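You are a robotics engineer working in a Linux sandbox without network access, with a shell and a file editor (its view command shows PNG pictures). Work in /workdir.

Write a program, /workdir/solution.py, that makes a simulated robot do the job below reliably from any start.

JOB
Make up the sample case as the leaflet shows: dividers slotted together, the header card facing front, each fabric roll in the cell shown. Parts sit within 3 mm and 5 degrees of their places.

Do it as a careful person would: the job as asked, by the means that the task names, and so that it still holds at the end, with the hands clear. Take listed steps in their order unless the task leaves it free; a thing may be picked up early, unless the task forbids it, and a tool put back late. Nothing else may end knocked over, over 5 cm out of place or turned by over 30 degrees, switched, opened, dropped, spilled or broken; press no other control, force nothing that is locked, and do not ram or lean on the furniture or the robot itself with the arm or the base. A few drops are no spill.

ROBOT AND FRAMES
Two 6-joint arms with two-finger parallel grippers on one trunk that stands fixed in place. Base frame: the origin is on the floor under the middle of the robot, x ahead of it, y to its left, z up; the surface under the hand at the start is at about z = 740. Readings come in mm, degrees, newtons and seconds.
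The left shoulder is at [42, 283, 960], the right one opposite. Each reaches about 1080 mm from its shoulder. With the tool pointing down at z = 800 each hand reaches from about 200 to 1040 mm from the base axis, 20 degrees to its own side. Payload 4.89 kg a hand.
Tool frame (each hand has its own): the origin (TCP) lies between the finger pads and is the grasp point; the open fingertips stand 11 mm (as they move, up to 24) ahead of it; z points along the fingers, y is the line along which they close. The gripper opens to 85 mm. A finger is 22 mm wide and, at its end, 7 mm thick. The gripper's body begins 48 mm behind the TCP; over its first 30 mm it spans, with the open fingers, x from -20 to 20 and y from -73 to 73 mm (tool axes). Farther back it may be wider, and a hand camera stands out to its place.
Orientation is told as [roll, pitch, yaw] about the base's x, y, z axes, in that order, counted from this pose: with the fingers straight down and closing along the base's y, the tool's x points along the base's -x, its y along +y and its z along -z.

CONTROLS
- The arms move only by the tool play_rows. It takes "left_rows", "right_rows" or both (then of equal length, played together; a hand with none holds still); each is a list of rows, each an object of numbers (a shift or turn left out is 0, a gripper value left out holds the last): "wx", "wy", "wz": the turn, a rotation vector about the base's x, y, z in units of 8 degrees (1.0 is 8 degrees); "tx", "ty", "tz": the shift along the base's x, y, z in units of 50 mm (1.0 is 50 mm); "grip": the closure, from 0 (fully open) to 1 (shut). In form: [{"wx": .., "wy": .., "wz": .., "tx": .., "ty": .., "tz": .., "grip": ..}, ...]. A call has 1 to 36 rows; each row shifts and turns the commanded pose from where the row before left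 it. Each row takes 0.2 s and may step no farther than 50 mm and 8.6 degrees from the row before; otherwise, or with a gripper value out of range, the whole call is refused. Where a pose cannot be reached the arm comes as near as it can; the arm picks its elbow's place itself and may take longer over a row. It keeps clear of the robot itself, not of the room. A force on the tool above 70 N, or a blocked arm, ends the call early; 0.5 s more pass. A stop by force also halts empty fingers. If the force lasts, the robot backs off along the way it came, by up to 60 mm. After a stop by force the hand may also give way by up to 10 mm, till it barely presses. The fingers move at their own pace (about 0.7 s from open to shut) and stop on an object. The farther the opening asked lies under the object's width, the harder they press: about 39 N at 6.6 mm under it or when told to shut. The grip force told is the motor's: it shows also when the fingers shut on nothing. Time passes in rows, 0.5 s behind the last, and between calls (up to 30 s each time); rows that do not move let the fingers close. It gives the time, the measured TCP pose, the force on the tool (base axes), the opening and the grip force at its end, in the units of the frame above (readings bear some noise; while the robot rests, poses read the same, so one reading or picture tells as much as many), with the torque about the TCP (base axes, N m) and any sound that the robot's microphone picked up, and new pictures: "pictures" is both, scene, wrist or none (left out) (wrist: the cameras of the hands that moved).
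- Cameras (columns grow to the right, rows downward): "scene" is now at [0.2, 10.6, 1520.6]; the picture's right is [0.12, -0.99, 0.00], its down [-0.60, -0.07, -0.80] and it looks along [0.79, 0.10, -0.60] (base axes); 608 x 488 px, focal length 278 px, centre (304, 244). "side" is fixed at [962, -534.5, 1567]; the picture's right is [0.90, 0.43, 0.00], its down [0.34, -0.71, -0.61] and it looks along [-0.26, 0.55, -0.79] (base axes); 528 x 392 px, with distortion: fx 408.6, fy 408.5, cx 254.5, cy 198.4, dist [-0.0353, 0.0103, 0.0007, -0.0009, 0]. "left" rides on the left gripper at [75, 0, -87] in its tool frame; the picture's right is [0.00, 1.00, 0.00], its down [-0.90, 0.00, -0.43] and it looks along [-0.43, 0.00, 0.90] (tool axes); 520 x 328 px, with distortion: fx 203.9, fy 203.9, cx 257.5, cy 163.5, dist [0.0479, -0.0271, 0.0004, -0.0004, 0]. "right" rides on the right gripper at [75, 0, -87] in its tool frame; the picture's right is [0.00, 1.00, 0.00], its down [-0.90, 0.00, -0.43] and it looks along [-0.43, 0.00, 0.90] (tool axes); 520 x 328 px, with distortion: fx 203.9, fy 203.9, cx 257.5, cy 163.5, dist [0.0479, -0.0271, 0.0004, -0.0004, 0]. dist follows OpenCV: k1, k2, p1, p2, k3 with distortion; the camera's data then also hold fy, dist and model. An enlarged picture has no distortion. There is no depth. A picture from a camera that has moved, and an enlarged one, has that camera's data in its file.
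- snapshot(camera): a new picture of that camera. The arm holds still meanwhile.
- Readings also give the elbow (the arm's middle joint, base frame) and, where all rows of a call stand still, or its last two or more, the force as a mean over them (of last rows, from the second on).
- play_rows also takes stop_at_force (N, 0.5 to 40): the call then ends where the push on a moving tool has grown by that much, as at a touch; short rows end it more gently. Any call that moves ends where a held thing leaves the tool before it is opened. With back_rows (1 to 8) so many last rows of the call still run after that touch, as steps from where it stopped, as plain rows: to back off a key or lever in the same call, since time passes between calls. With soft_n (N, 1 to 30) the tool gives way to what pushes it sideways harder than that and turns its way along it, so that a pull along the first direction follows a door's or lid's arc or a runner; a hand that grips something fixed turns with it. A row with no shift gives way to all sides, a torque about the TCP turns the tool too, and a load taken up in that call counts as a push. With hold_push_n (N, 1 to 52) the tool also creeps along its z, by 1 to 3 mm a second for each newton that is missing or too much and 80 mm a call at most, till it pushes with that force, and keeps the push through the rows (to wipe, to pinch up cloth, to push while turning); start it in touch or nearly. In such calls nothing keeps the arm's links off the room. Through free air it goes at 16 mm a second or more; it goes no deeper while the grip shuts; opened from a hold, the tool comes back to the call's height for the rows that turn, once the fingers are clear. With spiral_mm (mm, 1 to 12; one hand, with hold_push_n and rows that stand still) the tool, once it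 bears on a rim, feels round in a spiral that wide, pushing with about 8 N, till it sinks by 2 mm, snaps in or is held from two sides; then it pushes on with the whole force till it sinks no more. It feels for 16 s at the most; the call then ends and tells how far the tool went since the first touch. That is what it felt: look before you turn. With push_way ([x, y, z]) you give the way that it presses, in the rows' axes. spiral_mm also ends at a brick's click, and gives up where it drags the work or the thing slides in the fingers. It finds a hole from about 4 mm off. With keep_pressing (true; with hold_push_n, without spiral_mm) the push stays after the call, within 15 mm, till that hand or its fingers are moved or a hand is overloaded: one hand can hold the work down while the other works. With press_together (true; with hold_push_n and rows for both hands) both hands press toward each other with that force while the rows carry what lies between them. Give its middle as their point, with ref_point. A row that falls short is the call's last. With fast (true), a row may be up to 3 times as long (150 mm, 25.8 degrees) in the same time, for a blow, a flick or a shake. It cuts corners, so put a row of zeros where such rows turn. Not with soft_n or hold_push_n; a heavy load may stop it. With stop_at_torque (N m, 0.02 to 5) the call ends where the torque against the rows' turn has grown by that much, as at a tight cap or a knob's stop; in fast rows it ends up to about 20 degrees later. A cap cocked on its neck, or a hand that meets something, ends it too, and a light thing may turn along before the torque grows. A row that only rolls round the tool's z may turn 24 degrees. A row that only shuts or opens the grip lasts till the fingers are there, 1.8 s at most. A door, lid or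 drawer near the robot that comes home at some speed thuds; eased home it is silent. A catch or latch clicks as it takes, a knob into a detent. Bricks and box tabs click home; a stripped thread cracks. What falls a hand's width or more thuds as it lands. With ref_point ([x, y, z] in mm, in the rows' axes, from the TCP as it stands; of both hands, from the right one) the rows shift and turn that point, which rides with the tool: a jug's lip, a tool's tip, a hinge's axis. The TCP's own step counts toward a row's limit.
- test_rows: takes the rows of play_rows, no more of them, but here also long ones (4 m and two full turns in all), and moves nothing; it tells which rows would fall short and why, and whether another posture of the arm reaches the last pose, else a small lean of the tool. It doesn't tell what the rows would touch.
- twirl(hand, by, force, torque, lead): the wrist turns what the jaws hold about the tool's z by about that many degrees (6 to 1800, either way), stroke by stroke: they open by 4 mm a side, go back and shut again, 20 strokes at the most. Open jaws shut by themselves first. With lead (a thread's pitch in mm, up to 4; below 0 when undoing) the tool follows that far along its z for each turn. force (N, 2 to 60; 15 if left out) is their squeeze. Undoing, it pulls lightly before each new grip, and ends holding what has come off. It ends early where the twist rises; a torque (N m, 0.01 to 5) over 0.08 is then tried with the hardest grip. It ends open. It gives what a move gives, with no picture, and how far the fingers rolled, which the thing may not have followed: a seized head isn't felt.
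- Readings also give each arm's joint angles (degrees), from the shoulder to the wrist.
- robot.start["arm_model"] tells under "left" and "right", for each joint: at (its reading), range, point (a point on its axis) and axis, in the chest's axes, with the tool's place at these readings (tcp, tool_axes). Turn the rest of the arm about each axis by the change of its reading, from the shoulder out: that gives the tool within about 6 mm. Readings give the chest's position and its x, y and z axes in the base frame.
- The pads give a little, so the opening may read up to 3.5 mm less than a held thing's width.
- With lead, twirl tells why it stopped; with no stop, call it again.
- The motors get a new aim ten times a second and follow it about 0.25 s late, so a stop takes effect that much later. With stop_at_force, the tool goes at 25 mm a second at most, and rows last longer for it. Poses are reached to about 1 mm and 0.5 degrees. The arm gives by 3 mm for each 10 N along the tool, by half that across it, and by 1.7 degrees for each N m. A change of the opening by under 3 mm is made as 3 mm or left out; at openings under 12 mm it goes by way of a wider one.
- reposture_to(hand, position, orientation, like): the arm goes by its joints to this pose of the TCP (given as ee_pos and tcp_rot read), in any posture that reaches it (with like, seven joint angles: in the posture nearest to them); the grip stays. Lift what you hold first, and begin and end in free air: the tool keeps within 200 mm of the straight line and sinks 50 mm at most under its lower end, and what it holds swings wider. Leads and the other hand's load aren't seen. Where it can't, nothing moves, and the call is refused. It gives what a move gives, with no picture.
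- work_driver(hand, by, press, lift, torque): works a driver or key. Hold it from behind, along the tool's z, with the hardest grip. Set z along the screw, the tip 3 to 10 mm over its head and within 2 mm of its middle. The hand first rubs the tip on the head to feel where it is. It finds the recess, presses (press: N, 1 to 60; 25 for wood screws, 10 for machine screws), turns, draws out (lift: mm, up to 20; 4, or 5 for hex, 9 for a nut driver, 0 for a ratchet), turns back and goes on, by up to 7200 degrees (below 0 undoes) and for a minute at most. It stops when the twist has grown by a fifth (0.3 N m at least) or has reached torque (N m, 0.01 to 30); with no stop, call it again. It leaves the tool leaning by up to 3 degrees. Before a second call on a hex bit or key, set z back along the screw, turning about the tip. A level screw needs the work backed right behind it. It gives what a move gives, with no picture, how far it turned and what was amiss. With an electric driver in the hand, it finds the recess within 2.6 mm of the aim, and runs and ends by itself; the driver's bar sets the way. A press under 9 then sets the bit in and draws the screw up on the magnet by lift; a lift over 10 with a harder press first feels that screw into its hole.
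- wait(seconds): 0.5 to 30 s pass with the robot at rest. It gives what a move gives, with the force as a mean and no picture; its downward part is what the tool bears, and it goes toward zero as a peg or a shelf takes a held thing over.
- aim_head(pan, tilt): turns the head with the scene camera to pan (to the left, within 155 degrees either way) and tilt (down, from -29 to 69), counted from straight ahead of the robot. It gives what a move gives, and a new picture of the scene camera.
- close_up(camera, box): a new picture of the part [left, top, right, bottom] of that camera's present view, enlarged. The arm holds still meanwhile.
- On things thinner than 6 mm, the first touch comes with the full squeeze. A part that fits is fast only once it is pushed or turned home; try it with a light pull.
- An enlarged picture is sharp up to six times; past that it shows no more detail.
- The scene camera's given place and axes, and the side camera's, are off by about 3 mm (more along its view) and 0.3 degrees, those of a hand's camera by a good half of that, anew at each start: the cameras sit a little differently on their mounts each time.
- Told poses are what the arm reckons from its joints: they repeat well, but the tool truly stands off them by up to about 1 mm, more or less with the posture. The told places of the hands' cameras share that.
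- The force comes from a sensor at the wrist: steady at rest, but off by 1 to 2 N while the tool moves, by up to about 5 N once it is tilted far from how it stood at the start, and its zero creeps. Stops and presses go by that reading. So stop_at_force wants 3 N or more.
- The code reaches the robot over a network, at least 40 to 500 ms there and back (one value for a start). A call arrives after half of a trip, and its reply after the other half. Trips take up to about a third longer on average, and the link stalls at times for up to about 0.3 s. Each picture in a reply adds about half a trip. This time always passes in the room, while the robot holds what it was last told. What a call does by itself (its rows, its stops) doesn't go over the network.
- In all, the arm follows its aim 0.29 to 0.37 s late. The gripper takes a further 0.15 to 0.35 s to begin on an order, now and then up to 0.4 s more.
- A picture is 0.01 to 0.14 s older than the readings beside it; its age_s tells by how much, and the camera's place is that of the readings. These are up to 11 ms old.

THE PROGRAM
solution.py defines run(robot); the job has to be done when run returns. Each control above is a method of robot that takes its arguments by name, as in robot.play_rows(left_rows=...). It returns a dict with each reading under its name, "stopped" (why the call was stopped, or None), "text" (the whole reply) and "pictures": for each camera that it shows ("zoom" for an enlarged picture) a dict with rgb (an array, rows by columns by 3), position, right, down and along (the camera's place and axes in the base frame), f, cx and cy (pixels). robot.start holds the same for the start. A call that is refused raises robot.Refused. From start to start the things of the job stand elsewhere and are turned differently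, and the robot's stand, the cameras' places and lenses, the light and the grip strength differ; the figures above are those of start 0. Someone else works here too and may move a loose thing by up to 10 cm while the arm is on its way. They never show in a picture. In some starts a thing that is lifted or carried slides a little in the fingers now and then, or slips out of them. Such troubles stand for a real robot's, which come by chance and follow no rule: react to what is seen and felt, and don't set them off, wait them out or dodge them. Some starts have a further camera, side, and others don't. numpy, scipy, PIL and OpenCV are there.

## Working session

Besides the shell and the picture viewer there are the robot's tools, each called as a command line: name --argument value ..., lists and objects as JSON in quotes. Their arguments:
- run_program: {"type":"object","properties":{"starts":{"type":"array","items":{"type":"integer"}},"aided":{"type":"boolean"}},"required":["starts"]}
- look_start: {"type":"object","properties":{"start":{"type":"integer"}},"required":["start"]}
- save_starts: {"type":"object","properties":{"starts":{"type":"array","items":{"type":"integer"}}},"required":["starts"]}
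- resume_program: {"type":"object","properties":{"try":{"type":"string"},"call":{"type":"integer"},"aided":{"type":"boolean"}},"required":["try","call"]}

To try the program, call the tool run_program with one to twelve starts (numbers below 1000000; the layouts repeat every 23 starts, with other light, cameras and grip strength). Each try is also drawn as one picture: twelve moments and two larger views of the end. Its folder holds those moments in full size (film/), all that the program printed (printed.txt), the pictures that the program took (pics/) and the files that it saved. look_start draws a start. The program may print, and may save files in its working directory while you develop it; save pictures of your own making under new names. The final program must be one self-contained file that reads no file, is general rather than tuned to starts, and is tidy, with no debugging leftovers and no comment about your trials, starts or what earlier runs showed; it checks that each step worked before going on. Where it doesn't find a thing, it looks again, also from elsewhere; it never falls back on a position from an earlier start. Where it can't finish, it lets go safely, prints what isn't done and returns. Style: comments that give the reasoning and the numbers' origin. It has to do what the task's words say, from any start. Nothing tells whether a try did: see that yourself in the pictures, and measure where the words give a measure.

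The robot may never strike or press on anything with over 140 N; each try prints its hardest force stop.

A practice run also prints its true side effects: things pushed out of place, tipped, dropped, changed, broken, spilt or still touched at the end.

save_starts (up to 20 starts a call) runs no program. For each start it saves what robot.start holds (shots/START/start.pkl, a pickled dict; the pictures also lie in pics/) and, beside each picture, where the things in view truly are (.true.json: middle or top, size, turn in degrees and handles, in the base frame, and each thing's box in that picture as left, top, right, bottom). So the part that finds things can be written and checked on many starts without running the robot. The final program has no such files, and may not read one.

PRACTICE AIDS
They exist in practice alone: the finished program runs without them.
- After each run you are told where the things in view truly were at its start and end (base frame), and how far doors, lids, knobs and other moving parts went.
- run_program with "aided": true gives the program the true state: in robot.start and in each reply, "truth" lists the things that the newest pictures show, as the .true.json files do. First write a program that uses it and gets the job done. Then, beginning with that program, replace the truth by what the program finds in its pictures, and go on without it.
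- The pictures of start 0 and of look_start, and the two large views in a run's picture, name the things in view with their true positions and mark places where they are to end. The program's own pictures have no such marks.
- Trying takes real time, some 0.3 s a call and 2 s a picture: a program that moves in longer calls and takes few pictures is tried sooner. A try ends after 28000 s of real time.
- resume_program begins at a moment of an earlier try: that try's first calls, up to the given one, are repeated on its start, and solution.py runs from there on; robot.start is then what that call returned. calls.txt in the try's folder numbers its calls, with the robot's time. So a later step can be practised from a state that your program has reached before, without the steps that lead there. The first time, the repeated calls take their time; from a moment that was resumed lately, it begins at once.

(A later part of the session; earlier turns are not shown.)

```bash
cd /workdir; head -45 runs/026_start106/log.txt; cat runs/026_start106/calls.txt | sed -n 40,78p | cut -c1-220
```

```text
CALL 1 survey
leaflet [1022.  139.    0.] 0.9 edge 618.5 case [872.77  61.07 -18.08  -0.73] 0.9 1.0
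block [885.08 265.69  -7.14] 0.94 0.94
spots [0.96, 0.94, 0.94, 0.92, 0.91, 0.91, 0.9, 0.89, 0.87, 0.61, 0.61, 0.59]
discs [0.07 0.05 0.06 0.02 0.03 0.12 0.06 0.01 0.07] [0.42 0.38 0.33 0.35 0.43 0.46 0.4  0.43 0.35]
CALL 7 step
first [875.06  61.25 -18.42  -3.86] [ 2.29  0.18 -0.33 -3.13] 0.99
CALL 9 step
route left (-79.5, 0.0, 90.0) [875.06  61.25 -18.42] [851.06  53.25   5.58] 5 [799.64  86.36 796.     0.     0.    71.58]
see_case [873.7   61.06 -18.42  -3.5 ] [-1.36 -0.19 -0.01] support 0.95 277
see_case [849.66  52.39   5.37  -3.43] [-1.4  -0.86 -0.21] support 1.0 291
CALL 18 step
shifts [ 0.04 -0.15 -0.23 -0.11 -0.02  0.14 -0.04  0.11  0.09  0.11  0.06 -0.15]
mount left [-0.9   1.35 -3.69 -0.   -0.02 -0.03] [850.36  52.36   5.33   0.  ] [np.float64(1.0), np.float64(1.0), np.float64(0.98), np.float64(0.99)]
CALL 26 step
block [888.44 264.65  -7.59] [ 0.17 -1.31 -0.45] 0.89 0.98
see_case [850.34  52.49   5.37   0.03] [-0.02  0.13  0.03] support 0.98 236
held long [ 0.2  -0.03  0.  ] -0.18
low hover [-0.35 -0.32 45.21] [ 0.1   0.4  -0.45]
long inserted [-0.32 -0.02  0.71] [-1.1 -0.5  5.7]
see_case [850.57  52.21   5.32   0.09] [ 0.23 -0.29 -0.05] support 1.0 310
seated long [-0.16  1.22] 1.0 48 [0.17 0.3 ]
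CALL 48 step
block [861.89 246.83  -8.08] [ -1.77 -21.11  -0.49] 0.72 0.88
see_case [850.6   52.19   5.34   0.14] [ 0.02 -0.01  0.02] support 1.0 287
held long [7.79 0.15 0.  ] -0.12
low hover [-0.27  0.3  44.2 ] [ 0.1   0.1  -0.26]
long inserted [-0.91 -0.14 12.1 ] [-2.3 -2.   1.6]
see_case [850.87  52.25   5.22   0.06] [ 0.27  0.05 -0.12] support 0.89 327
seated long [1.14 1.23] 0.31 48 [0.27 0.71]
seated long [-4.98 43.64] 0.85 47 [0.2  0.29]
PRESSED long [-4.98 43.64] 34.5 [-0.2 -0.9  2.5] 0.0
see_case [850.94  52.23   5.25   0.15] [ 0.07 -0.02  0.03] support 0.82 340
seated long [ 1.53 -1.9 ] 0.25 64 [0.29 0.6 ]
seated long [-4.85 43.83] 0.85 52 [0.18 0.22]
PRESSED long [-4.85 43.83] 34.11 [-1.  -0.6  2.2] 0.0
see_case [850.77  52.32   5.25   0.21] [-0.17  0.09  0.  ] support 0.84 344
seated long [1.01 2.21] 0.2 64 [0.28 0.59]
seated long [-4.86 43.61] 0.85 52 [0.18 0.22]
PRESSED long [-4.86 43.61] 33.95 [-0.6 -1.1  2. ] 0.0
see_case [850.82  52.25   5.25   0.22] [ 0.05 -0.07 -0.01] support 0.78 320
seated long [8.26 3.1 ] 0.09 64 [0.78 1.16]
seated long [16.72 -2.24] 0.12 64 [0.63 0.86]
TROUBLE the long part is not in its place
CALL 77 survey
40 80.0 s play_rows
41 81.0 s play_rows
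42 82.2 s play_rows
43 83.2 s play_rows
44 85.6 s play_rows
45 88.6 s play_rows
46 90.4 s play_rows
47 92.8 s play_rows
48 92.9 s close_up
49 95.8 s play_rows
50 96.0 s close_up
51 97.4 s play_rows
52 99.4 s play_rows
53 100.8 s play_rows
54 102.1 s play_rows
55 104.8 s play_rows
56 105.0 s close_up
57 105.2 s close_up
58 106.3 s play_rows
59 107.9 s play_rows
60 108.9 s play_rows
61 111.3 s play_rows
62 114.3 s play_rows
63 115.7 s play_rows
64 118.1 s play_rows
65 118.2 s close_up
66 121.2 s play_rows
67 124.2 s play_rows
68 126.3 s play_rows
69 126.5 s close_up
70 129.5 s play_rows
71 132.6 s play_rows
72 134.8 s play_rows
73 135.0 s close_up
74 138.0 s play_rows
75 141.3 s play_rows
76 143.5 s play_rows
77 143.7 s close_up
78 148.8 s play_rows
```

```bash
cd /workdir; cat src/10_head.py src/50_arm.py
```

```text
"""Make up the sample case as its leaflet shows.

The leaflet's order is kept: the two long dividers, then the header card and the
two cross dividers, then the nine fabric rolls.  The left hand first draws the
case round and into the reach of both arms and then does the flat parts; the
right hand does the rolls.  Everything is found afresh in pictures, by fitting
the edges of its known shape, right before it is touched, and looked at again
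afterwards.  Lengths are in mm, angles in degrees, forces in N.
"""
import functools
import itertools

import cv2
import numpy as np
from scipy import ndimage
from scipy.optimize import least_squares, linear_sum_assignment
from scipy.spatial.transform import Rotation

UP = np.array([0.0, 0.0, 1.0])
TABLE = 740.0                      # the top's height, as the task gives it

# The case, measured in enlarged pictures.  Its own x runs from the name plate
# (front) to the card's slot (back), its y to the left; z is the base frame's.
FLOOR, RIM, LIP = TABLE + 7.0, TABLE + 47.5, TABLE + 59.0
CASE_X, CASE_Y = 85.0, 86.0        # half the outer length and width
INNER_FRONT, INNER_BACK, INNER_Y = -74.0, 64.0, 75.0
SLOT_FRONT, CARD_X, SLOT_BACK, SLOT_Y = 75.0, 77.0, 79.0, 61.0
LONG_X = (18.5, -28.5)             # the grooves of the long dividers
CROSS_Y = (25.5, -25.5)            # and of the cross dividers
MOUTH, GROOVE_DEPTH = 6.4, 5.0     # a groove flares to this width at the rim
CELL_X, CELL_Y = (42.0, -5.0, -52.0), (51.0, 0.0, -51.0)

# The slotted block that the flat parts come in.  Its own x runs across the
# slots toward the card, whose print faces the dividers.
BLOCK_X, BLOCK_Y, BLOCK_TOP, SLOT_FLOOR = 100.0, 50.0, TABLE + 20.0, TABLE + 8.0
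THICK = 3.0                        # every flat part
SIZE = {'long': (159.0, 40.0), 'cross': (147.0, 40.0), 'card': (120.0, 125.0)}
PART_NAMES = {'long': 'a long divider', 'cross': 'a cross divider', 'card': 'the header card'}
RACKED = (('long', -80.0), ('long', -40.0), ('cross', 0.0), ('cross', 40.0), ('card', 80.0))
CARD_LEAN = -6.0                   # the card's top hangs over by its play in the slot

ROLL_R, ROLL_H = 20.0, 70.0
BAND, BAND_R = (26.6, 43.4), 20.5  # the paper band's edges, from a roll's end, and its radius

# The leaflet is an A3 sheet on a leaning stand.  DISCS are the middles of the
# nine discs of its plan "from above", row by row from the card's end.
SHEET, SHEET_LEAN, DISC_R = (420.0, 297.0), 30.0, 12.0
DISCS = np.array([(135.0 + 31.0 * j, 62.0 + 28.7 * i) for i in (1, 0, -1) for j in (-1, 0, 1)])


class Trouble(Exception):
    """A step did not work out."""


# ---------------------------------------------------------------- geometry

def turn(axis, degrees):
    c, s = np.cos(np.radians(degrees)), np.sin(np.radians(degrees))
    return np.array({'x': [[1, 0, 0], [0, c, -s], [0, s, c]], 'y': [[c, 0, s], [0, 1, 0], [-s, 0, c]],
                     'z': [[c, -s, 0], [s, c, 0], [0, 0, 1]]}[axis])


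def wrap(degrees, period=360.0):
    return (degrees + period / 2) % period - period / 2


def unit(v):
    return v / np.maximum(np.linalg.norm(v, axis=-1, keepdims=True), 1e-9)


def heading(v):
    return float(np.degrees(np.arctan2(v[1], v[0])))


def way(degrees):
    return turn('z', degrees)[:, 0]


def origin_of(pose):
    """A thing on the table has the pose (x, y, yaw).  A fourth number, if
    given, is how much higher than expected a camera sees it."""
    return np.array([pose[0], pose[1], pose[3] if len(pose) > 3 else 0.0])


def placed(pose, points):
    """A thing's own points, in the base frame."""
    return np.asarray(points, float) @ turn('z', pose[2]).T + origin_of(pose)


def within(pose, points):
    """The inverse of placed."""
    return (np.asarray(points, float) - origin_of(pose)) @ turn('z', pose[2])


class Box:
    """An oriented box, for lines of sight and for clearances."""

    def __init__(self, low, high, origin=(0.0, 0.0, 0.0), axes=np.eye(3)):
        low, high = np.minimum(low, high).astype(float), np.maximum(low, high).astype(float)
        self.axes, self.half = axes, (high - low) / 2
        self.middle = np.asarray(origin, float) + axes @ ((high + low) / 2)

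    @classmethod
    def at(cls, pose, low, high):
        return cls(low, high, origin_of(pose), turn('z', pose[2]))

    def distance(self, points):
        d = np.abs((points - self.middle) @ self.axes) - self.half
        return np.linalg.norm(np.maximum(d, 0), axis=-1) + np.minimum(d.max(-1), 0)

    def hides(self, eye, points, margin):
        start = (eye - self.middle) @ self.axes
        ray = (points - eye) @ self.axes + 1e-9
        a, b = (-self.half - margin - start) / ray, (self.half + margin - start) / ray
        enter, leave = np.minimum(a, b).max(-1), np.maximum(a, b).min(-1)
        return (enter < leave) & (enter < 1) & (leave > 0)

    def skin(self, step):
        ticks = [np.linspace(-h, h, int(2 * h / step) + 2) for h in self.half]
        p = np.stack(np.meshgrid(*ticks), -1).reshape(-1, 3)
        return p[(np.abs(p) > self.half - 1e-6).any(1)] @ self.axes.T + self.middle


class Roll:
    """A fabric roll, for lines of sight and for clearances."""

    def __init__(self, middle, axis=UP):
        self.middle, self.axis = np.asarray(middle, float), axis
        self.top = self.middle + ROLL_H / 2 * axis
        self.tilt = float(np.degrees(np.arccos(np.clip(axis[2], -1, 1))))

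    @classmethod
    def standing(cls, xy, foot=TABLE):
        return cls((xy[0], xy[1], foot + ROLL_H / 2))

    def split(self, vectors):
        along = vectors @ self.axis
        return along, vectors - np.multiply.outer(along, self.axis)

    def distance(self, points):
        along, across = self.split(points - self.middle)
        d = np.stack([np.linalg.norm(across, axis=-1) - ROLL_R, np.abs(along) - ROLL_H / 2], -1)
        return np.linalg.norm(np.maximum(d, 0), axis=-1) + np.minimum(d.max(-1), 0)

    def hides(self, eye, points, margin):
        (start, start_across), (ray, ray_across) = self.split(eye - self.middle), self.split(points - eye)
        a, b = (-ROLL_H / 2 - margin - start) / (ray + 1e-9), (ROLL_H / 2 + margin - start) / (ray + 1e-9)
        enter, leave = np.maximum(np.minimum(a, b), 0), np.minimum(np.maximum(a, b), 1)
        t = np.clip(-ray_across @ start_across / ((ray_across ** 2).sum(-1) + 1e-9), enter, leave)
        return (enter < leave) & (np.linalg.norm(start_across + t[..., None] * ray_across, axis=-1) < ROLL_R + margin)

    def skin(self, step):
        across = np.linalg.svd(self.axis[None])[2][1:]
        angles = np.arange(0.0, 2 * np.pi, step / ROLL_R)
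        ring = ROLL_R * np.column_stack([np.cos(angles), np.sin(angles)]) @ across
        heights = np.linspace(-ROLL_H / 2, ROLL_H / 2, int(ROLL_H / step) + 2)
        return (self.middle + ring + heights[:, None, None] * self.axis).reshape(-1, 3)


def fingertip(gap):
    """How far the tips stand ahead of the TCP: they swing on 57.5 mm links,
    from 11 mm when open to 24 mm when shut."""
    return float(np.sqrt(57.5 ** 2 - (gap / 2 - 5.5) ** 2) - 33.0)


def hand_boxes(gap, origin=(0.0, 0.0, 0.0), axes=np.eye(3)):
    """The gripper's outline, measured in one hand's pictures of the other."""
    y, tip, elbow = gap / 2, fingertip(gap), 62.0 + 0.13 * gap
    finger = [((-11, y, tip - 38), (11, y + 7, tip)),                       # pad
              ((-7, y + 7, tip - 40), (7, y + 12.5, tip - 6)),              # its backing
              ((-14, y, tip - 58), (14, y + 29, tip - 39)),                 # knuckle
              ((-18, min(y, 12), -85), (18, y + 14, tip - 56)),             # inner link
              ((-10, y + 14, tip - 72), (10, (y + 29 + elbow) / 2, tip - 58)),
              ((-10, y + 14, -95), (10, elbow, tip - 72))]                  # outer link
    parts = finger + [((a[0], -a[1], a[2]), (b[0], -b[1], b[2])) for a, b in finger]
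    parts += [((-20, -42, -95), (20, 42, -48)), ((-38, -38, -240), (38, 38, -92)),
              ((-58, -20, -122), (-35, 20, -80)), ((38, -10, -126), (70, 10, -100)),
              ((68, -14, -116), (97, 14, -80))]                             # camera
    return [Box(a, b, origin, axes) for a, b in parts]



# ---------------------------------------------------------------- the arms

# From robot.start['arm_model']: the first joints' axes, upper arm plus forearm,
# how far the wrist stands beside them, and the last two links.
SHOULDER = {'left': np.array([60.0, 420.0, 960.0]), 'right': np.array([60.0, -420.0, 960.0])}
ARM_LENGTH, WRIST_ASIDE, WRIST_LINK, TOOL_LENGTH = 817.0, 134.0, 100.0, 242.0
WRIST_RANGE = 165.0                # the last joint turns 175 degrees either way
# Here neither arm stands between the head and the table.
PARKED = {'left': (430.0, 480.0, 1060.0), 'right': (430.0, -520.0, 1060.0)}


def tool_pose(position, yaw, lean=0.0):
    """A hand's pose is x, y, z, roll, pitch, yaw as the robot tells them.  With
    a lean the fingers point forward along `yaw`, and still close level."""
    return np.array([*position, 0.0, -lean, yaw])


def tool_axes(pose):
    return turn('z', pose[5]) @ turn('y', pose[4]) @ turn('x', pose[3]) @ np.diag([-1.0, 1.0, -1.0])


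def shifted(pose, shift):
    return pose + np.append(shift, np.zeros(3))


def pitched(pose, point, degrees):
    """The pose, turned about the level line through `point` along which the fingers close."""
    spin = turn('z', pose[5]) @ turn('y', degrees) @ turn('z', -pose[5])
    return np.append(point + spin @ (pose[:3] - point), pose[3:] + (0.0, degrees, 0.0))


def arm_plane(side, wrist):
    """The heading (in radians) of the upright plane in which an arm bends."""
    aside = np.arcsin(WRIST_ASIDE / np.maximum(np.hypot(wrist[..., 0], wrist[..., 1]), WRIST_ASIDE))
    return np.arctan2(wrist[..., 1], wrist[..., 0]) + (aside if side == 'left' else -aside)


def slack(side, positions, pointing=-UP):
    """How much of the arm's length is to spare with the TCP at these places."""
    wrist = positions - TOOL_LENGTH * pointing - SHOULDER[side]
    plane = arm_plane(side, wrist)
    normal = np.stack([-np.sin(plane), np.cos(plane), 0 * plane], -1)
    end = wrist - WRIST_LINK * unit(np.cross(pointing, normal))
    return ARM_LENGTH - np.sqrt((end ** 2).sum(-1) - (end * normal).sum(-1) ** 2)


def reaches(side, pose, spare=5.0):
    pointing = tool_axes(pose)[:, 2]
    plane = np.degrees(arm_plane(side, pose[:3] - TOOL_LENGTH * pointing - SHOULDER[side]))
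    return slack(side, pose[:3], pointing) >= spare and abs(pose[5] - plane) <= WRIST_RANGE


def drawn_in(side, pose, spare=3.0):
    """The pose, drawn toward the shoulder as far as is needed to reach it."""
    for _ in range(3):
        missing = max(spare - slack(side, pose[:3], tool_axes(pose)[:, 2]), 0.0)
        pose = shifted(pose, missing * unit((SHOULDER[side] - pose[:3]) * (1, 1, 0)))
    return pose


def between(a, b, step, degrees=8.0):
    """Evenly spaced poses after a, up to b."""
    n = int(max(np.linalg.norm((b - a)[:3]) / step, np.linalg.norm((b - a)[3:]) / degrees)) + 1
    return [a + (b - a) * k / n for k in range(1, n + 1)]


@functools.lru_cache(None)
def hand_skin(gap, step):
    points = np.vstack([box.skin(step) for box in hand_boxes(gap)])
    return points[points[:, 2] > -135]             # the rest stays above everything


def clearance(pose, points, things):
    """The least distance from points that ride with the tool to these things."""
    points = points @ tool_axes(pose).T + pose[:3]
    points = points[points[:, 2] < points[:, 2].min() + 170]
    return min([points[:, 2].min() - TABLE] + [thing.distance(points).min() for thing in things])


def zoom(robot, camera, whole, point, radius):
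    """An enlarged picture round a point; `whole` is the camera's present view."""
    size = np.array([whole.width, whole.height], float)
    ring = whole.project(point + radius * np.vstack([whole.axes[:2], -whole.axes[:2]]))
    half = size * np.clip((np.ptp(ring, axis=0) / size).max() / 2, 1 / 12, 0.5)
    low = np.clip((ring.min(0) + ring.max(0)) / 2 - half, 0, size - 2 * half)
    return robot.close_up(camera=camera, box=[float(v) for v in (*low, *(low + 2 * half))])['pictures']['zoom']


class Arm:
    def __init__(self, robot, side):
        self.robot, self.side = robot, side
        self.read(robot.start)
        self.aim = self.pose.copy()                # the commanded pose, which the rows start from
        self.mount = np.zeros(6)
        self.calibrated = False
        self.held = 0.0                            # the width of what the fingers hold
        self.load = np.zeros((0, 3))               # and its outline, in the tool's frame
        self.lens = robot.start['pictures'][side]
        self.mat = View(self.lens).mat_colour()
        self.camera = {k: (np.array(self.lens[k]) - (self.pose[:3] if k == 'position' else 0)) @ tool_axes(self.pose)
                       for k in ('position', 'right', 'down', 'along')}

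    def read(self, reply):
        def reading(name):
            return np.array(reply[f'{self.side}_{name}'], float)

        self.t, self.text = reply['t'], reply['text']
        self.pose = np.append(reading('ee_pos'), reading('tcp_rot'))
        joints = reading('joint angles')
        # The first and the last joint tell which full turn the yaw is in.
        rough = (joints[6] - joints[0]) * (1 if self.side == 'left' else -1)
        self.pose[5] = rough + wrap(self.pose[5] - rough)
        self.gap, self.force, self.torque = float(reading('finger_gap')), reading('ft_force'), reading('wrist_torque')

    def play(self, poses, gap=None, **options):
        """One row for each pose.  Gives why the robot stopped early, if it did."""
        for first in range(0, len(poses), 36):
            rows = []
            for pose in poses[first:first + 36]:
                spin = Rotation.from_matrix(tool_axes(pose) @ tool_axes(self.aim).T).as_rotvec(degrees=True)
                row = dict(zip(('tx', 'ty', 'tz', 'wx', 'wy', 'wz'), [*(pose - self.aim)[:3] / 50, *spin / 8]))
                if gap is not None:
                    row['grip'] = 1 - gap / 85
                rows.append({k: float(v) for k, v in row.items()})
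                self.aim = pose
            reply = self.robot.play_rows(**{f'{self.side}_rows': rows}, **options)
            self.read(reply)
            if reply['stopped']:
                self.aim = self.pose.copy()
            if gap is None and self.held and (self.gap < self.held / 2 or 'left the tool' in (reply['stopped'] or '')):
                say('DROP', self.side, self.pose, 'from', self.taken, reply['t'] - self.taken_at, reply['stopped'], reply.get('sound'))
                self.open(self.gap + 16)
                raise Trouble(f'the {self.side} hand lost what it held')
            if reply['stopped']:
                return reply['stopped']
        if np.linalg.norm((self.aim - self.pose)[:3]) > 4:         # the joints may still be catching up
            self.read(self.robot.wait(seconds=0.5))
        self.short = np.linalg.norm((self.aim - self.pose)[:3])
        # The joints stick, so the tool may rest this far from its aim, but no farther.
        play = np.array([1.0, 1.0, 1.0, 0.6, 0.6, 0.6])
        self.aim = self.pose + np.clip(self.aim - self.pose, -play, play)
        return None

    def move(self, *goals, step=40.0, gap=None):
        """Through free air, by way of these poses."""
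        corners = [self.aim] + list(goals)
        poses = [drawn_in(self.side, p) for a, b in zip(corners, corners[1:]) for p in between(a, b, step)]
        stopped = self.play(poses, gap)
        if stopped or self.short > 8:
            say('SHORT', self.side, self.pose, poses[-1], self.text[-500:])
            raise Trouble(f'the {self.side} hand did not get there: {stopped or "it fell short"}')

    def settle(self, goal):
        """The joints stick within a millimetre of their aim, so aim past the goal
        by what is still missing."""
        for _ in range(4):
            miss = goal - self.pose
            if np.abs(miss[:2]).max() < 0.35 and np.abs(miss[3:]).max() < 0.3:
                break
            self.move(self.aim + miss * (1, 1, 0, 1, 1, 1))

    def feel_to(self, goal, force=5.0, step=4.0):
        """Slowly to `goal`, ending at a touch.  Gives how far above it the tool then is."""
        self.play(between(self.aim, goal, step), stop_at_force=force)
        return float(self.pose[2] - goal[2])

    def feel(self, shift, force=5.0, step=4.0):
        return self.feel_to(shifted(self.aim, shift), force, step)

    def open(self, gap):
        self.held = 0.0
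        self.play([self.aim], gap)

    def close(self, thing, width, opening):
        """Takes hold of a thing this wide, or else opens again."""
        self.play([self.aim], 0.0)
        if abs(self.gap - width) > 1.5 + 0.05 * width:
            gap = self.gap
            self.open(opening)
            raise Trouble(f'the {self.side} fingers closed to {gap:.0f} mm, not {width:.0f}')
        self.held, self.load = width, (thing.skin(10.0) - self.pose[:3]) @ tool_axes(self.pose)
        self.taken, self.taken_at = self.pose[:3], self.t

    def predicted_view(self):
        axes = tool_axes(self.pose)
        return View({**self.lens, **{k: axes @ v + (self.pose[:3] if k == 'position' else 0)
                                     for k, v in self.camera.items()}})

    def look(self, point=None, radius=None, blockers=()):
        """The hand camera's picture: enlarged round a point, or else whole."""
        if point is None:
            picture = self.robot.snapshot(camera=self.side)['pictures'][self.side]
        else:
            picture = zoom(self.robot, self.side, self.predicted_view(), point, radius)
        return View(picture, self.mount, self.outline() + list(blockers), self.mat)

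    def outline(self):
        """What of the hand can be in its own camera's way."""
        return hand_boxes(self.gap, self.pose[:3], tool_axes(self.pose))[:-2]
```

```bash
cd /workdir; cat src/35_block.py src/30_case.py; cat dv.py; cat x_dbg.py
```

```text
# ---------------------------------------------------------------- the block

def top_edges(kind, x, z):
    """Both long edges of a flat part's top, which lies along y."""
    end = SIZE[kind][0] / 2 - 4
    # A long divider's top is cut by the slots for the cross dividers.
    runs = [(-end, -30), (-21, 21), (30, end)] if kind == 'long' else [(-end, end)]
    return sum((Edges.line((x + side * THICK / 2, a, z), (x + side * THICK / 2, b, z), (-side, 0, 0))
                for a, b in runs for side in (1, -1)), Edges())


def held_part(view, kind, top, yaw):
    """Where a flat part really is whose top's middle should be at `top`, seen
    edge on from beyond the fingers: that middle, and the part's yaw."""
    half, out = SIZE[kind][0] / 2, -way(yaw)
    # Its near end is where the bright strip of its top stops.
    along = half + np.arange(-14.0, 14.0, 0.1)
    strip = top + along[:, None, None] * out + np.outer((-0.7, 0.0, 0.7), np.cross(UP, out))
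    drop = -ndimage.gaussian_filter1d(view.colours(strip)[..., 0].mean(1), 4.0, order=1, mode='nearest')
    end, eye = along[np.argmax(drop)], (view.eye - top) @ out
    # If the camera stands beyond that end, the strip runs on down to the part's foot.
    end -= max(eye - end, 0.0) * SIZE[kind][1] / (view.eye[2] - top[2])
    top = top + (end - half) * out
    edges = top_edges(kind, 0.0, 0.0)
    edges = edges[edges.points[:, 1] > 24]
    fit = Fit(view, lambda v: edges.moved(top + v[0] * way(yaw + 90), turn('z', yaw + 90 + v[1])),
              (0.0, 0.0), (1.5, 0.3), (2.0, 1.0))
    if drop.max() < 1.5 or fit.support < 0.5:
        raise Trouble(f'the held {kind} part does not show')
    return top + fit.value[0] * way(yaw + 90), yaw + fit.value[1]


def racked_top(slot):
    """Where the middle of a part's top lies in the block's frame."""
    kind, x = RACKED[slot]
    return np.array([x + (CARD_LEAN if kind == 'card' else 0.0), 0.0, SLOT_FLOOR + SIZE[kind][1]])


def block_edges(slots):
    """The tops of the parts that are still in the block, and the block's own."""
    e = sum((top_edges(RACKED[slot][0], *racked_top(slot)[[0, 2]]) for slot in slots), Edges())
    for side in (1, -1):
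        e += Edges.line((side * BLOCK_X, 3 - BLOCK_Y, BLOCK_TOP), (side * BLOCK_X, BLOCK_Y - 3, BLOCK_TOP),
                        (-side, 0, 0))
        e += Edges.line((3 - BLOCK_X, side * BLOCK_Y, BLOCK_TOP), (BLOCK_X - 3, side * BLOCK_Y, BLOCK_TOP),
                        (0, -side, 0))
    return e


def racked_box(pose, slot):
    top, half = racked_top(slot), SIZE[RACKED[slot][0]][0] / 2
    return Box.at(pose, (top[0] - THICK / 2, -half, SLOT_FLOOR), (RACKED[slot][1] + THICK / 2, half, top[2]))


def block_boxes(pose, slots):
    return ([Box.at(pose, (-BLOCK_X, -BLOCK_Y, TABLE), (BLOCK_X, BLOCK_Y, BLOCK_TOP))]
            + [racked_box(pose, slot) for slot in slots])


def find_block(view, slots, middle, half, yaws):
    """The best fit of the block near `middle`.  The rows of parts also match one slot
    along, or slid lengthwise.  Their tops settle that: from end to end they are far
    brighter than the mat, and those of the long dividers are brown and the others
    white, unless the light drives them all into white."""
    edges, fits = block_edges(slots), []
    for pose in search(view, edges, np.array(middle[:2]), half, yaws, step=1.5, count=6):
        hidden = np.any([racked_box(pose, slot).hides(view.eye, edges.at(pose).points + 2 * UP, 0.0)
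                         for slot in slots] + [np.zeros(len(edges), bool)], 0)
        fit = Fit(view, edges[~hidden].at, pose, (10.0, 10.0, 5.0), (3.0, 2.0))
        agree = [1.0]
        for slot in slots:
            kind = RACKED[slot][0]
            tops = racked_top(slot) + np.outer(np.linspace(-1, 1, 30), (0, SIZE[kind][0] / 2 - 3, 0))
            tops = placed(fit.value, tops)
            if view.shows(tops).any():
                rgb = view.colours(tops[view.shows(tops)])
                right = (woodiness(rgb) == (kind == 'long')) | (rgb[:, 0] > 245)
                agree.append(np.mean(right & (view.balanced(rgb)[:, 0] > 1.5 * GREY)))
        fit.agree = np.mean(agree)
        fits.append(fit)
    return max(fits, key=lambda fit: fit.good.sum() * fit.agree ** 2)


def part_shows(view, block, slot):
    """Whether a flat part stands in this slot: its ends overhang the block, and
    so show bright against the mat.  The card may lean by 12 mm either way."""
    kind, x = RACKED[slot]
    half, play = SIZE[kind][0] / 2, 12.0 if kind == 'card' else 2.0
    across, along = np.meshgrid(np.arange(-play, play + 0.1, 0.5), np.arange(3.0 - half, half - 2), indexing='ij')
    points = placed(block, np.dstack([x + across, along, 0 * along + racked_top(slot)[2]]))
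    behind = view.silhouette([Box.at(block, (-BLOCK_X - 9, -BLOCK_Y - 3, TABLE), (BLOCK_X + 9, BLOCK_Y + 3, BLOCK_TOP))])
    seen = view.shows(points) & (view.pixels(view.project(points), behind.astype(np.float32)) == 0)
    beside = [view.colours(points + side * 4.0 * way(block[2]))[..., 0] for side in (1, -1)]
    brighter = view.colours(points)[..., 0] > 1.3 * np.minimum(*beside)
    return ((brighter & seen).sum(1) / np.maximum(seen.sum(1), 6)).max() > 0.7

# ---------------------------------------------------------------- the case

def case_edges():
    """The edges of the rim's and the lip's upper faces."""
    line, e = Edges.line, Edges()
    front, half = -CASE_X, MOUTH / 2
    e += line((front, 3 - CASE_Y, RIM), (front, CASE_Y - 3, RIM), (1, 0, 0))
    e += line((SLOT_FRONT, 3 - SLOT_Y, RIM), (SLOT_FRONT, SLOT_Y - 3, RIM), (-1, 0, 0))
    e += line((CASE_X, 3 - CASE_Y, LIP), (CASE_X, CASE_Y - 3, LIP), (-1, 0, 0))
    for side in (1, -1):
        e += line((front + 3, side * CASE_Y, RIM), (SLOT_FRONT - 3, side * CASE_Y, RIM), (0, -side, 0))
        stops = (INNER_BACK + half,) + LONG_X + (INNER_FRONT - half,)
        for a, b in zip(stops, stops[1:]):
            e += line((a - half - 2, side * INNER_Y, RIM), (b + half + 2, side * INNER_Y, RIM), (0, side, 0))
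        wall = INNER_BACK if side > 0 else INNER_FRONT
        stops = (INNER_Y + half,) + CROSS_Y + (-INNER_Y - half,)
        for a, b in zip(stops, stops[1:]):
            e += line((wall, a - half - 2, RIM), (wall, b + half + 2, RIM), (side, 0, 0))
        for k, flank in itertools.product((0, 1), (1, -1)):
            x, y = LONG_X[k] + flank * half, CROSS_Y[k] + flank * half
            e += line((x, side * (INNER_Y + 1), RIM), (x, side * (INNER_Y + 4), RIM), (flank, 0, 0), 1.5)
            e += line((wall + side, y, RIM), (wall + 4 * side, y, RIM), (0, flank, 0), 1.5)
    return e


CASE_EDGES = case_edges()
ALL_ROUND = np.arange(-180.0, 180.0, 3.0)


def woodiness(rgb):
    """Whether a colour is a brown: clearly more red than green than blue."""
    r, g, b = np.moveaxis(np.log(rgb + 10), -1, 0)
    return (r - b > 0.3) & (r - g > 0.1) & (g > b)


def case_boxes(pose):
    return [Box.at(pose, (-CASE_X, -CASE_Y, TABLE), (CASE_X, CASE_Y, RIM)),
            Box.at(pose, (SLOT_BACK, -CASE_Y, TABLE), (CASE_X, CASE_Y, LIP))]


def fit_case(view, guess, reaches=(4.0, 2.5, 1.5, 1.2), more=Edges(), height=2.0):
    """`more` are the edges of what is already in it, and `height` is how far the
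    camera may be mistaken about its own height."""
    fit = Fit(view, (CASE_EDGES + more).at, np.append(guess[:3], 0.0), (20.0, 20.0, 10.0, height), reaches)
    rim = CASE_EDGES.at(fit.value)[fit.seen[:len(CASE_EDGES)]]
    fit.wood = woodiness(view.colours(rim.points + 2 * rim.inward)).mean() if len(rim) else 0.0
    return fit


def find_case(view, middle, half, yaws=ALL_ROUND):
    """The best fit of the case near `middle`.  Its rim is nearly square, so the
    likeliest place is fitted in every quarter turn that `yaws` allows; the lip
    then tells them apart, as only one outline covers all the wood and no mat."""
    fits = [fit_case(view, pose) for pose in search(view, CASE_EDGES, np.array(middle[:2]), half, yaws)]
    best = max(fits, key=lambda fit: fit.good.sum() * fit.wood)
    rim_middle, fits = placed(best.value, (CELL_X[1], 0, 0)), [best]
    for yaw in best.value[2] + np.array([90.0, 180.0, -90.0]):
        if np.abs(wrap(yaw - yaws)).min() < 5:
            fits.append(fit_case(view, np.append((rim_middle - CELL_X[1] * way(yaw))[:2], wrap(yaw))))
    wood = np.where(woodiness(view.rgb), 1.0, -1.0)
    cover = np.array([wood[view.silhouette(case_boxes(fit.value))].sum() for fit in fits])
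    # Two per cent of the outline weigh as much as a tenth of the edges.
    pixels = (2 * CASE_X / view.mm_per_pixel(rim_middle + RIM * UP)) ** 2
    return fits[int(np.argmax(5 * cover / pixels + [fit.support for fit in fits]))]

from lib import *
import pickle,glob,os
from PIL import Image
np.set_printoptions(suppress=True,linewidth=200,precision=2)
def mkview(d):
    v=View.__new__(View); v.__dict__.update(d['view']); v.rgb=v.rgb.astype(np.float32); v.blockers=[mk(*b) for b in v.blockers]; return v
def mk(n,d):
    c=dict(Box=Box,Roll=Roll)[n]; o=c.__new__(c); o.__dict__.update(d); return o
def loadrun(r):
    if os.path.exists(f'runs/{r}/data.pkl'): return pickle.load(open(f'runs/{r}/data.pkl','rb'))
    return {os.path.basename(f)[:-4]:pickle.load(open(f,'rb')) for f in sorted(glob.glob(f'runs/{r}/*.pkl'))}
def dump(v,f,pts=None,scale=1):
    im=cv2.resize(v.rgb.astype(np.uint8),None,fx=scale,fy=scale,interpolation=cv2.INTER_CUBIC)
    if pts is not None:
        for p in (v.project(pts)+0.5)*scale-0.5: cv2.circle(im,(int(round(p[0])),int(round(p[1]))),1,(0,255,255),-1)
    Image.fromarray(im).save(f)
import json
def loadpic(f):
    d=json.load(open(f.replace('.png','.json'))); d['rgb']=np.array(Image.open(f).convert('RGB')); return d


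import pickle
np.set_printoptions(suppress=True, linewidth=200, precision=2)
LOG = []
def say(*a):
    line = ' '.join(str(np.round(x, 2) if isinstance(x, (float, np.floating)) else x) for x in a)
    LOG.append(line)
    with open('log.txt', 'a') as f: f.write(line + '\n')
DATA = {}
def keep(name, view, arm, **more):
    while name in DATA: name += "'"
    DATA[name] = dict(view=view.__dict__ | dict(blockers=[(type(b).__name__, b.__dict__) for b in view.blockers], rgb=view.rgb.astype(np.uint8)), pose=arm.pose.copy(), gap=arm.gap, mount=arm.mount, **more)
    pickle.dump(DATA[name], open(name + '.pkl', 'wb'))
def summary(job):
    for l in LOG:
        if any(k in l for k in ('TROU', 'DROP', 'BLOCKED', 'PRESSED', 'OFF', 'ASIDE', 'INSPECT', 'SABOT')): print(l[:170].replace('\n', ' '))

class Counting:
    def __init__(self, robot, n=0): self.r, self.n, self.start, self.Refused = robot, n, robot.start, robot.Refused
    def __getattr__(self, name):
        f = getattr(self.r, name)
        def call(**k):
            self.n += 1
            return f(**k)
        return call
def plain(o):
    if isinstance(o, (Box, Roll)): return ('@' + type(o).__name__, o.__dict__)
    if isinstance(o, View): return ('@View', {k: plain(v) for k, v in o.__dict__.items()})
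    if isinstance(o, Arm): return ('@Arm', {k: plain(v) for k, v in o.__dict__.items() if k != 'robot'})
    if isinstance(o, dict): return {k: plain(v) for k, v in o.items()}
    if isinstance(o, list): return [plain(v) for v in o]
    return o
def unplain(o, robot):
    if isinstance(o, tuple) and len(o) == 2 and isinstance(o[0], str) and o[0][0] == '@':
        c = globals()[o[0][1:]]; x = c.__new__(c); x.__dict__.update(unplain(o[1], robot))
        if c is Arm: x.robot = robot
        return x
    if isinstance(o, dict): return {k: unplain(v, robot) for k, v in o.items()}
    if isinstance(o, list): return [unplain(v, robot) for v in o]
    return o
def saving(name):
    f = getattr(Job, name)
    def g(self):
        say('CALL', self.robot.n, name)
        if name == 'survey' or len(self.fitted) < 5:
            pickle.dump(plain({k: v for k, v in self.__dict__.items() if k != 'robot'}), open(f'state{self.robot.n}.sav', 'wb'))
        return f(self)
    setattr(Job, name, g)
saving('step'); saving('survey')
_run = run
def run(robot): _run(Counting(robot))
def resumed(robot, name, n):
    robot = Counting(robot, n)
    job = Job.__new__(Job); job.__dict__.update(unplain(pickle.load(open(f'/workdir/runs/{name}/state{n}.sav', 'rb')), robot)); job.robot = robot
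    return job
```

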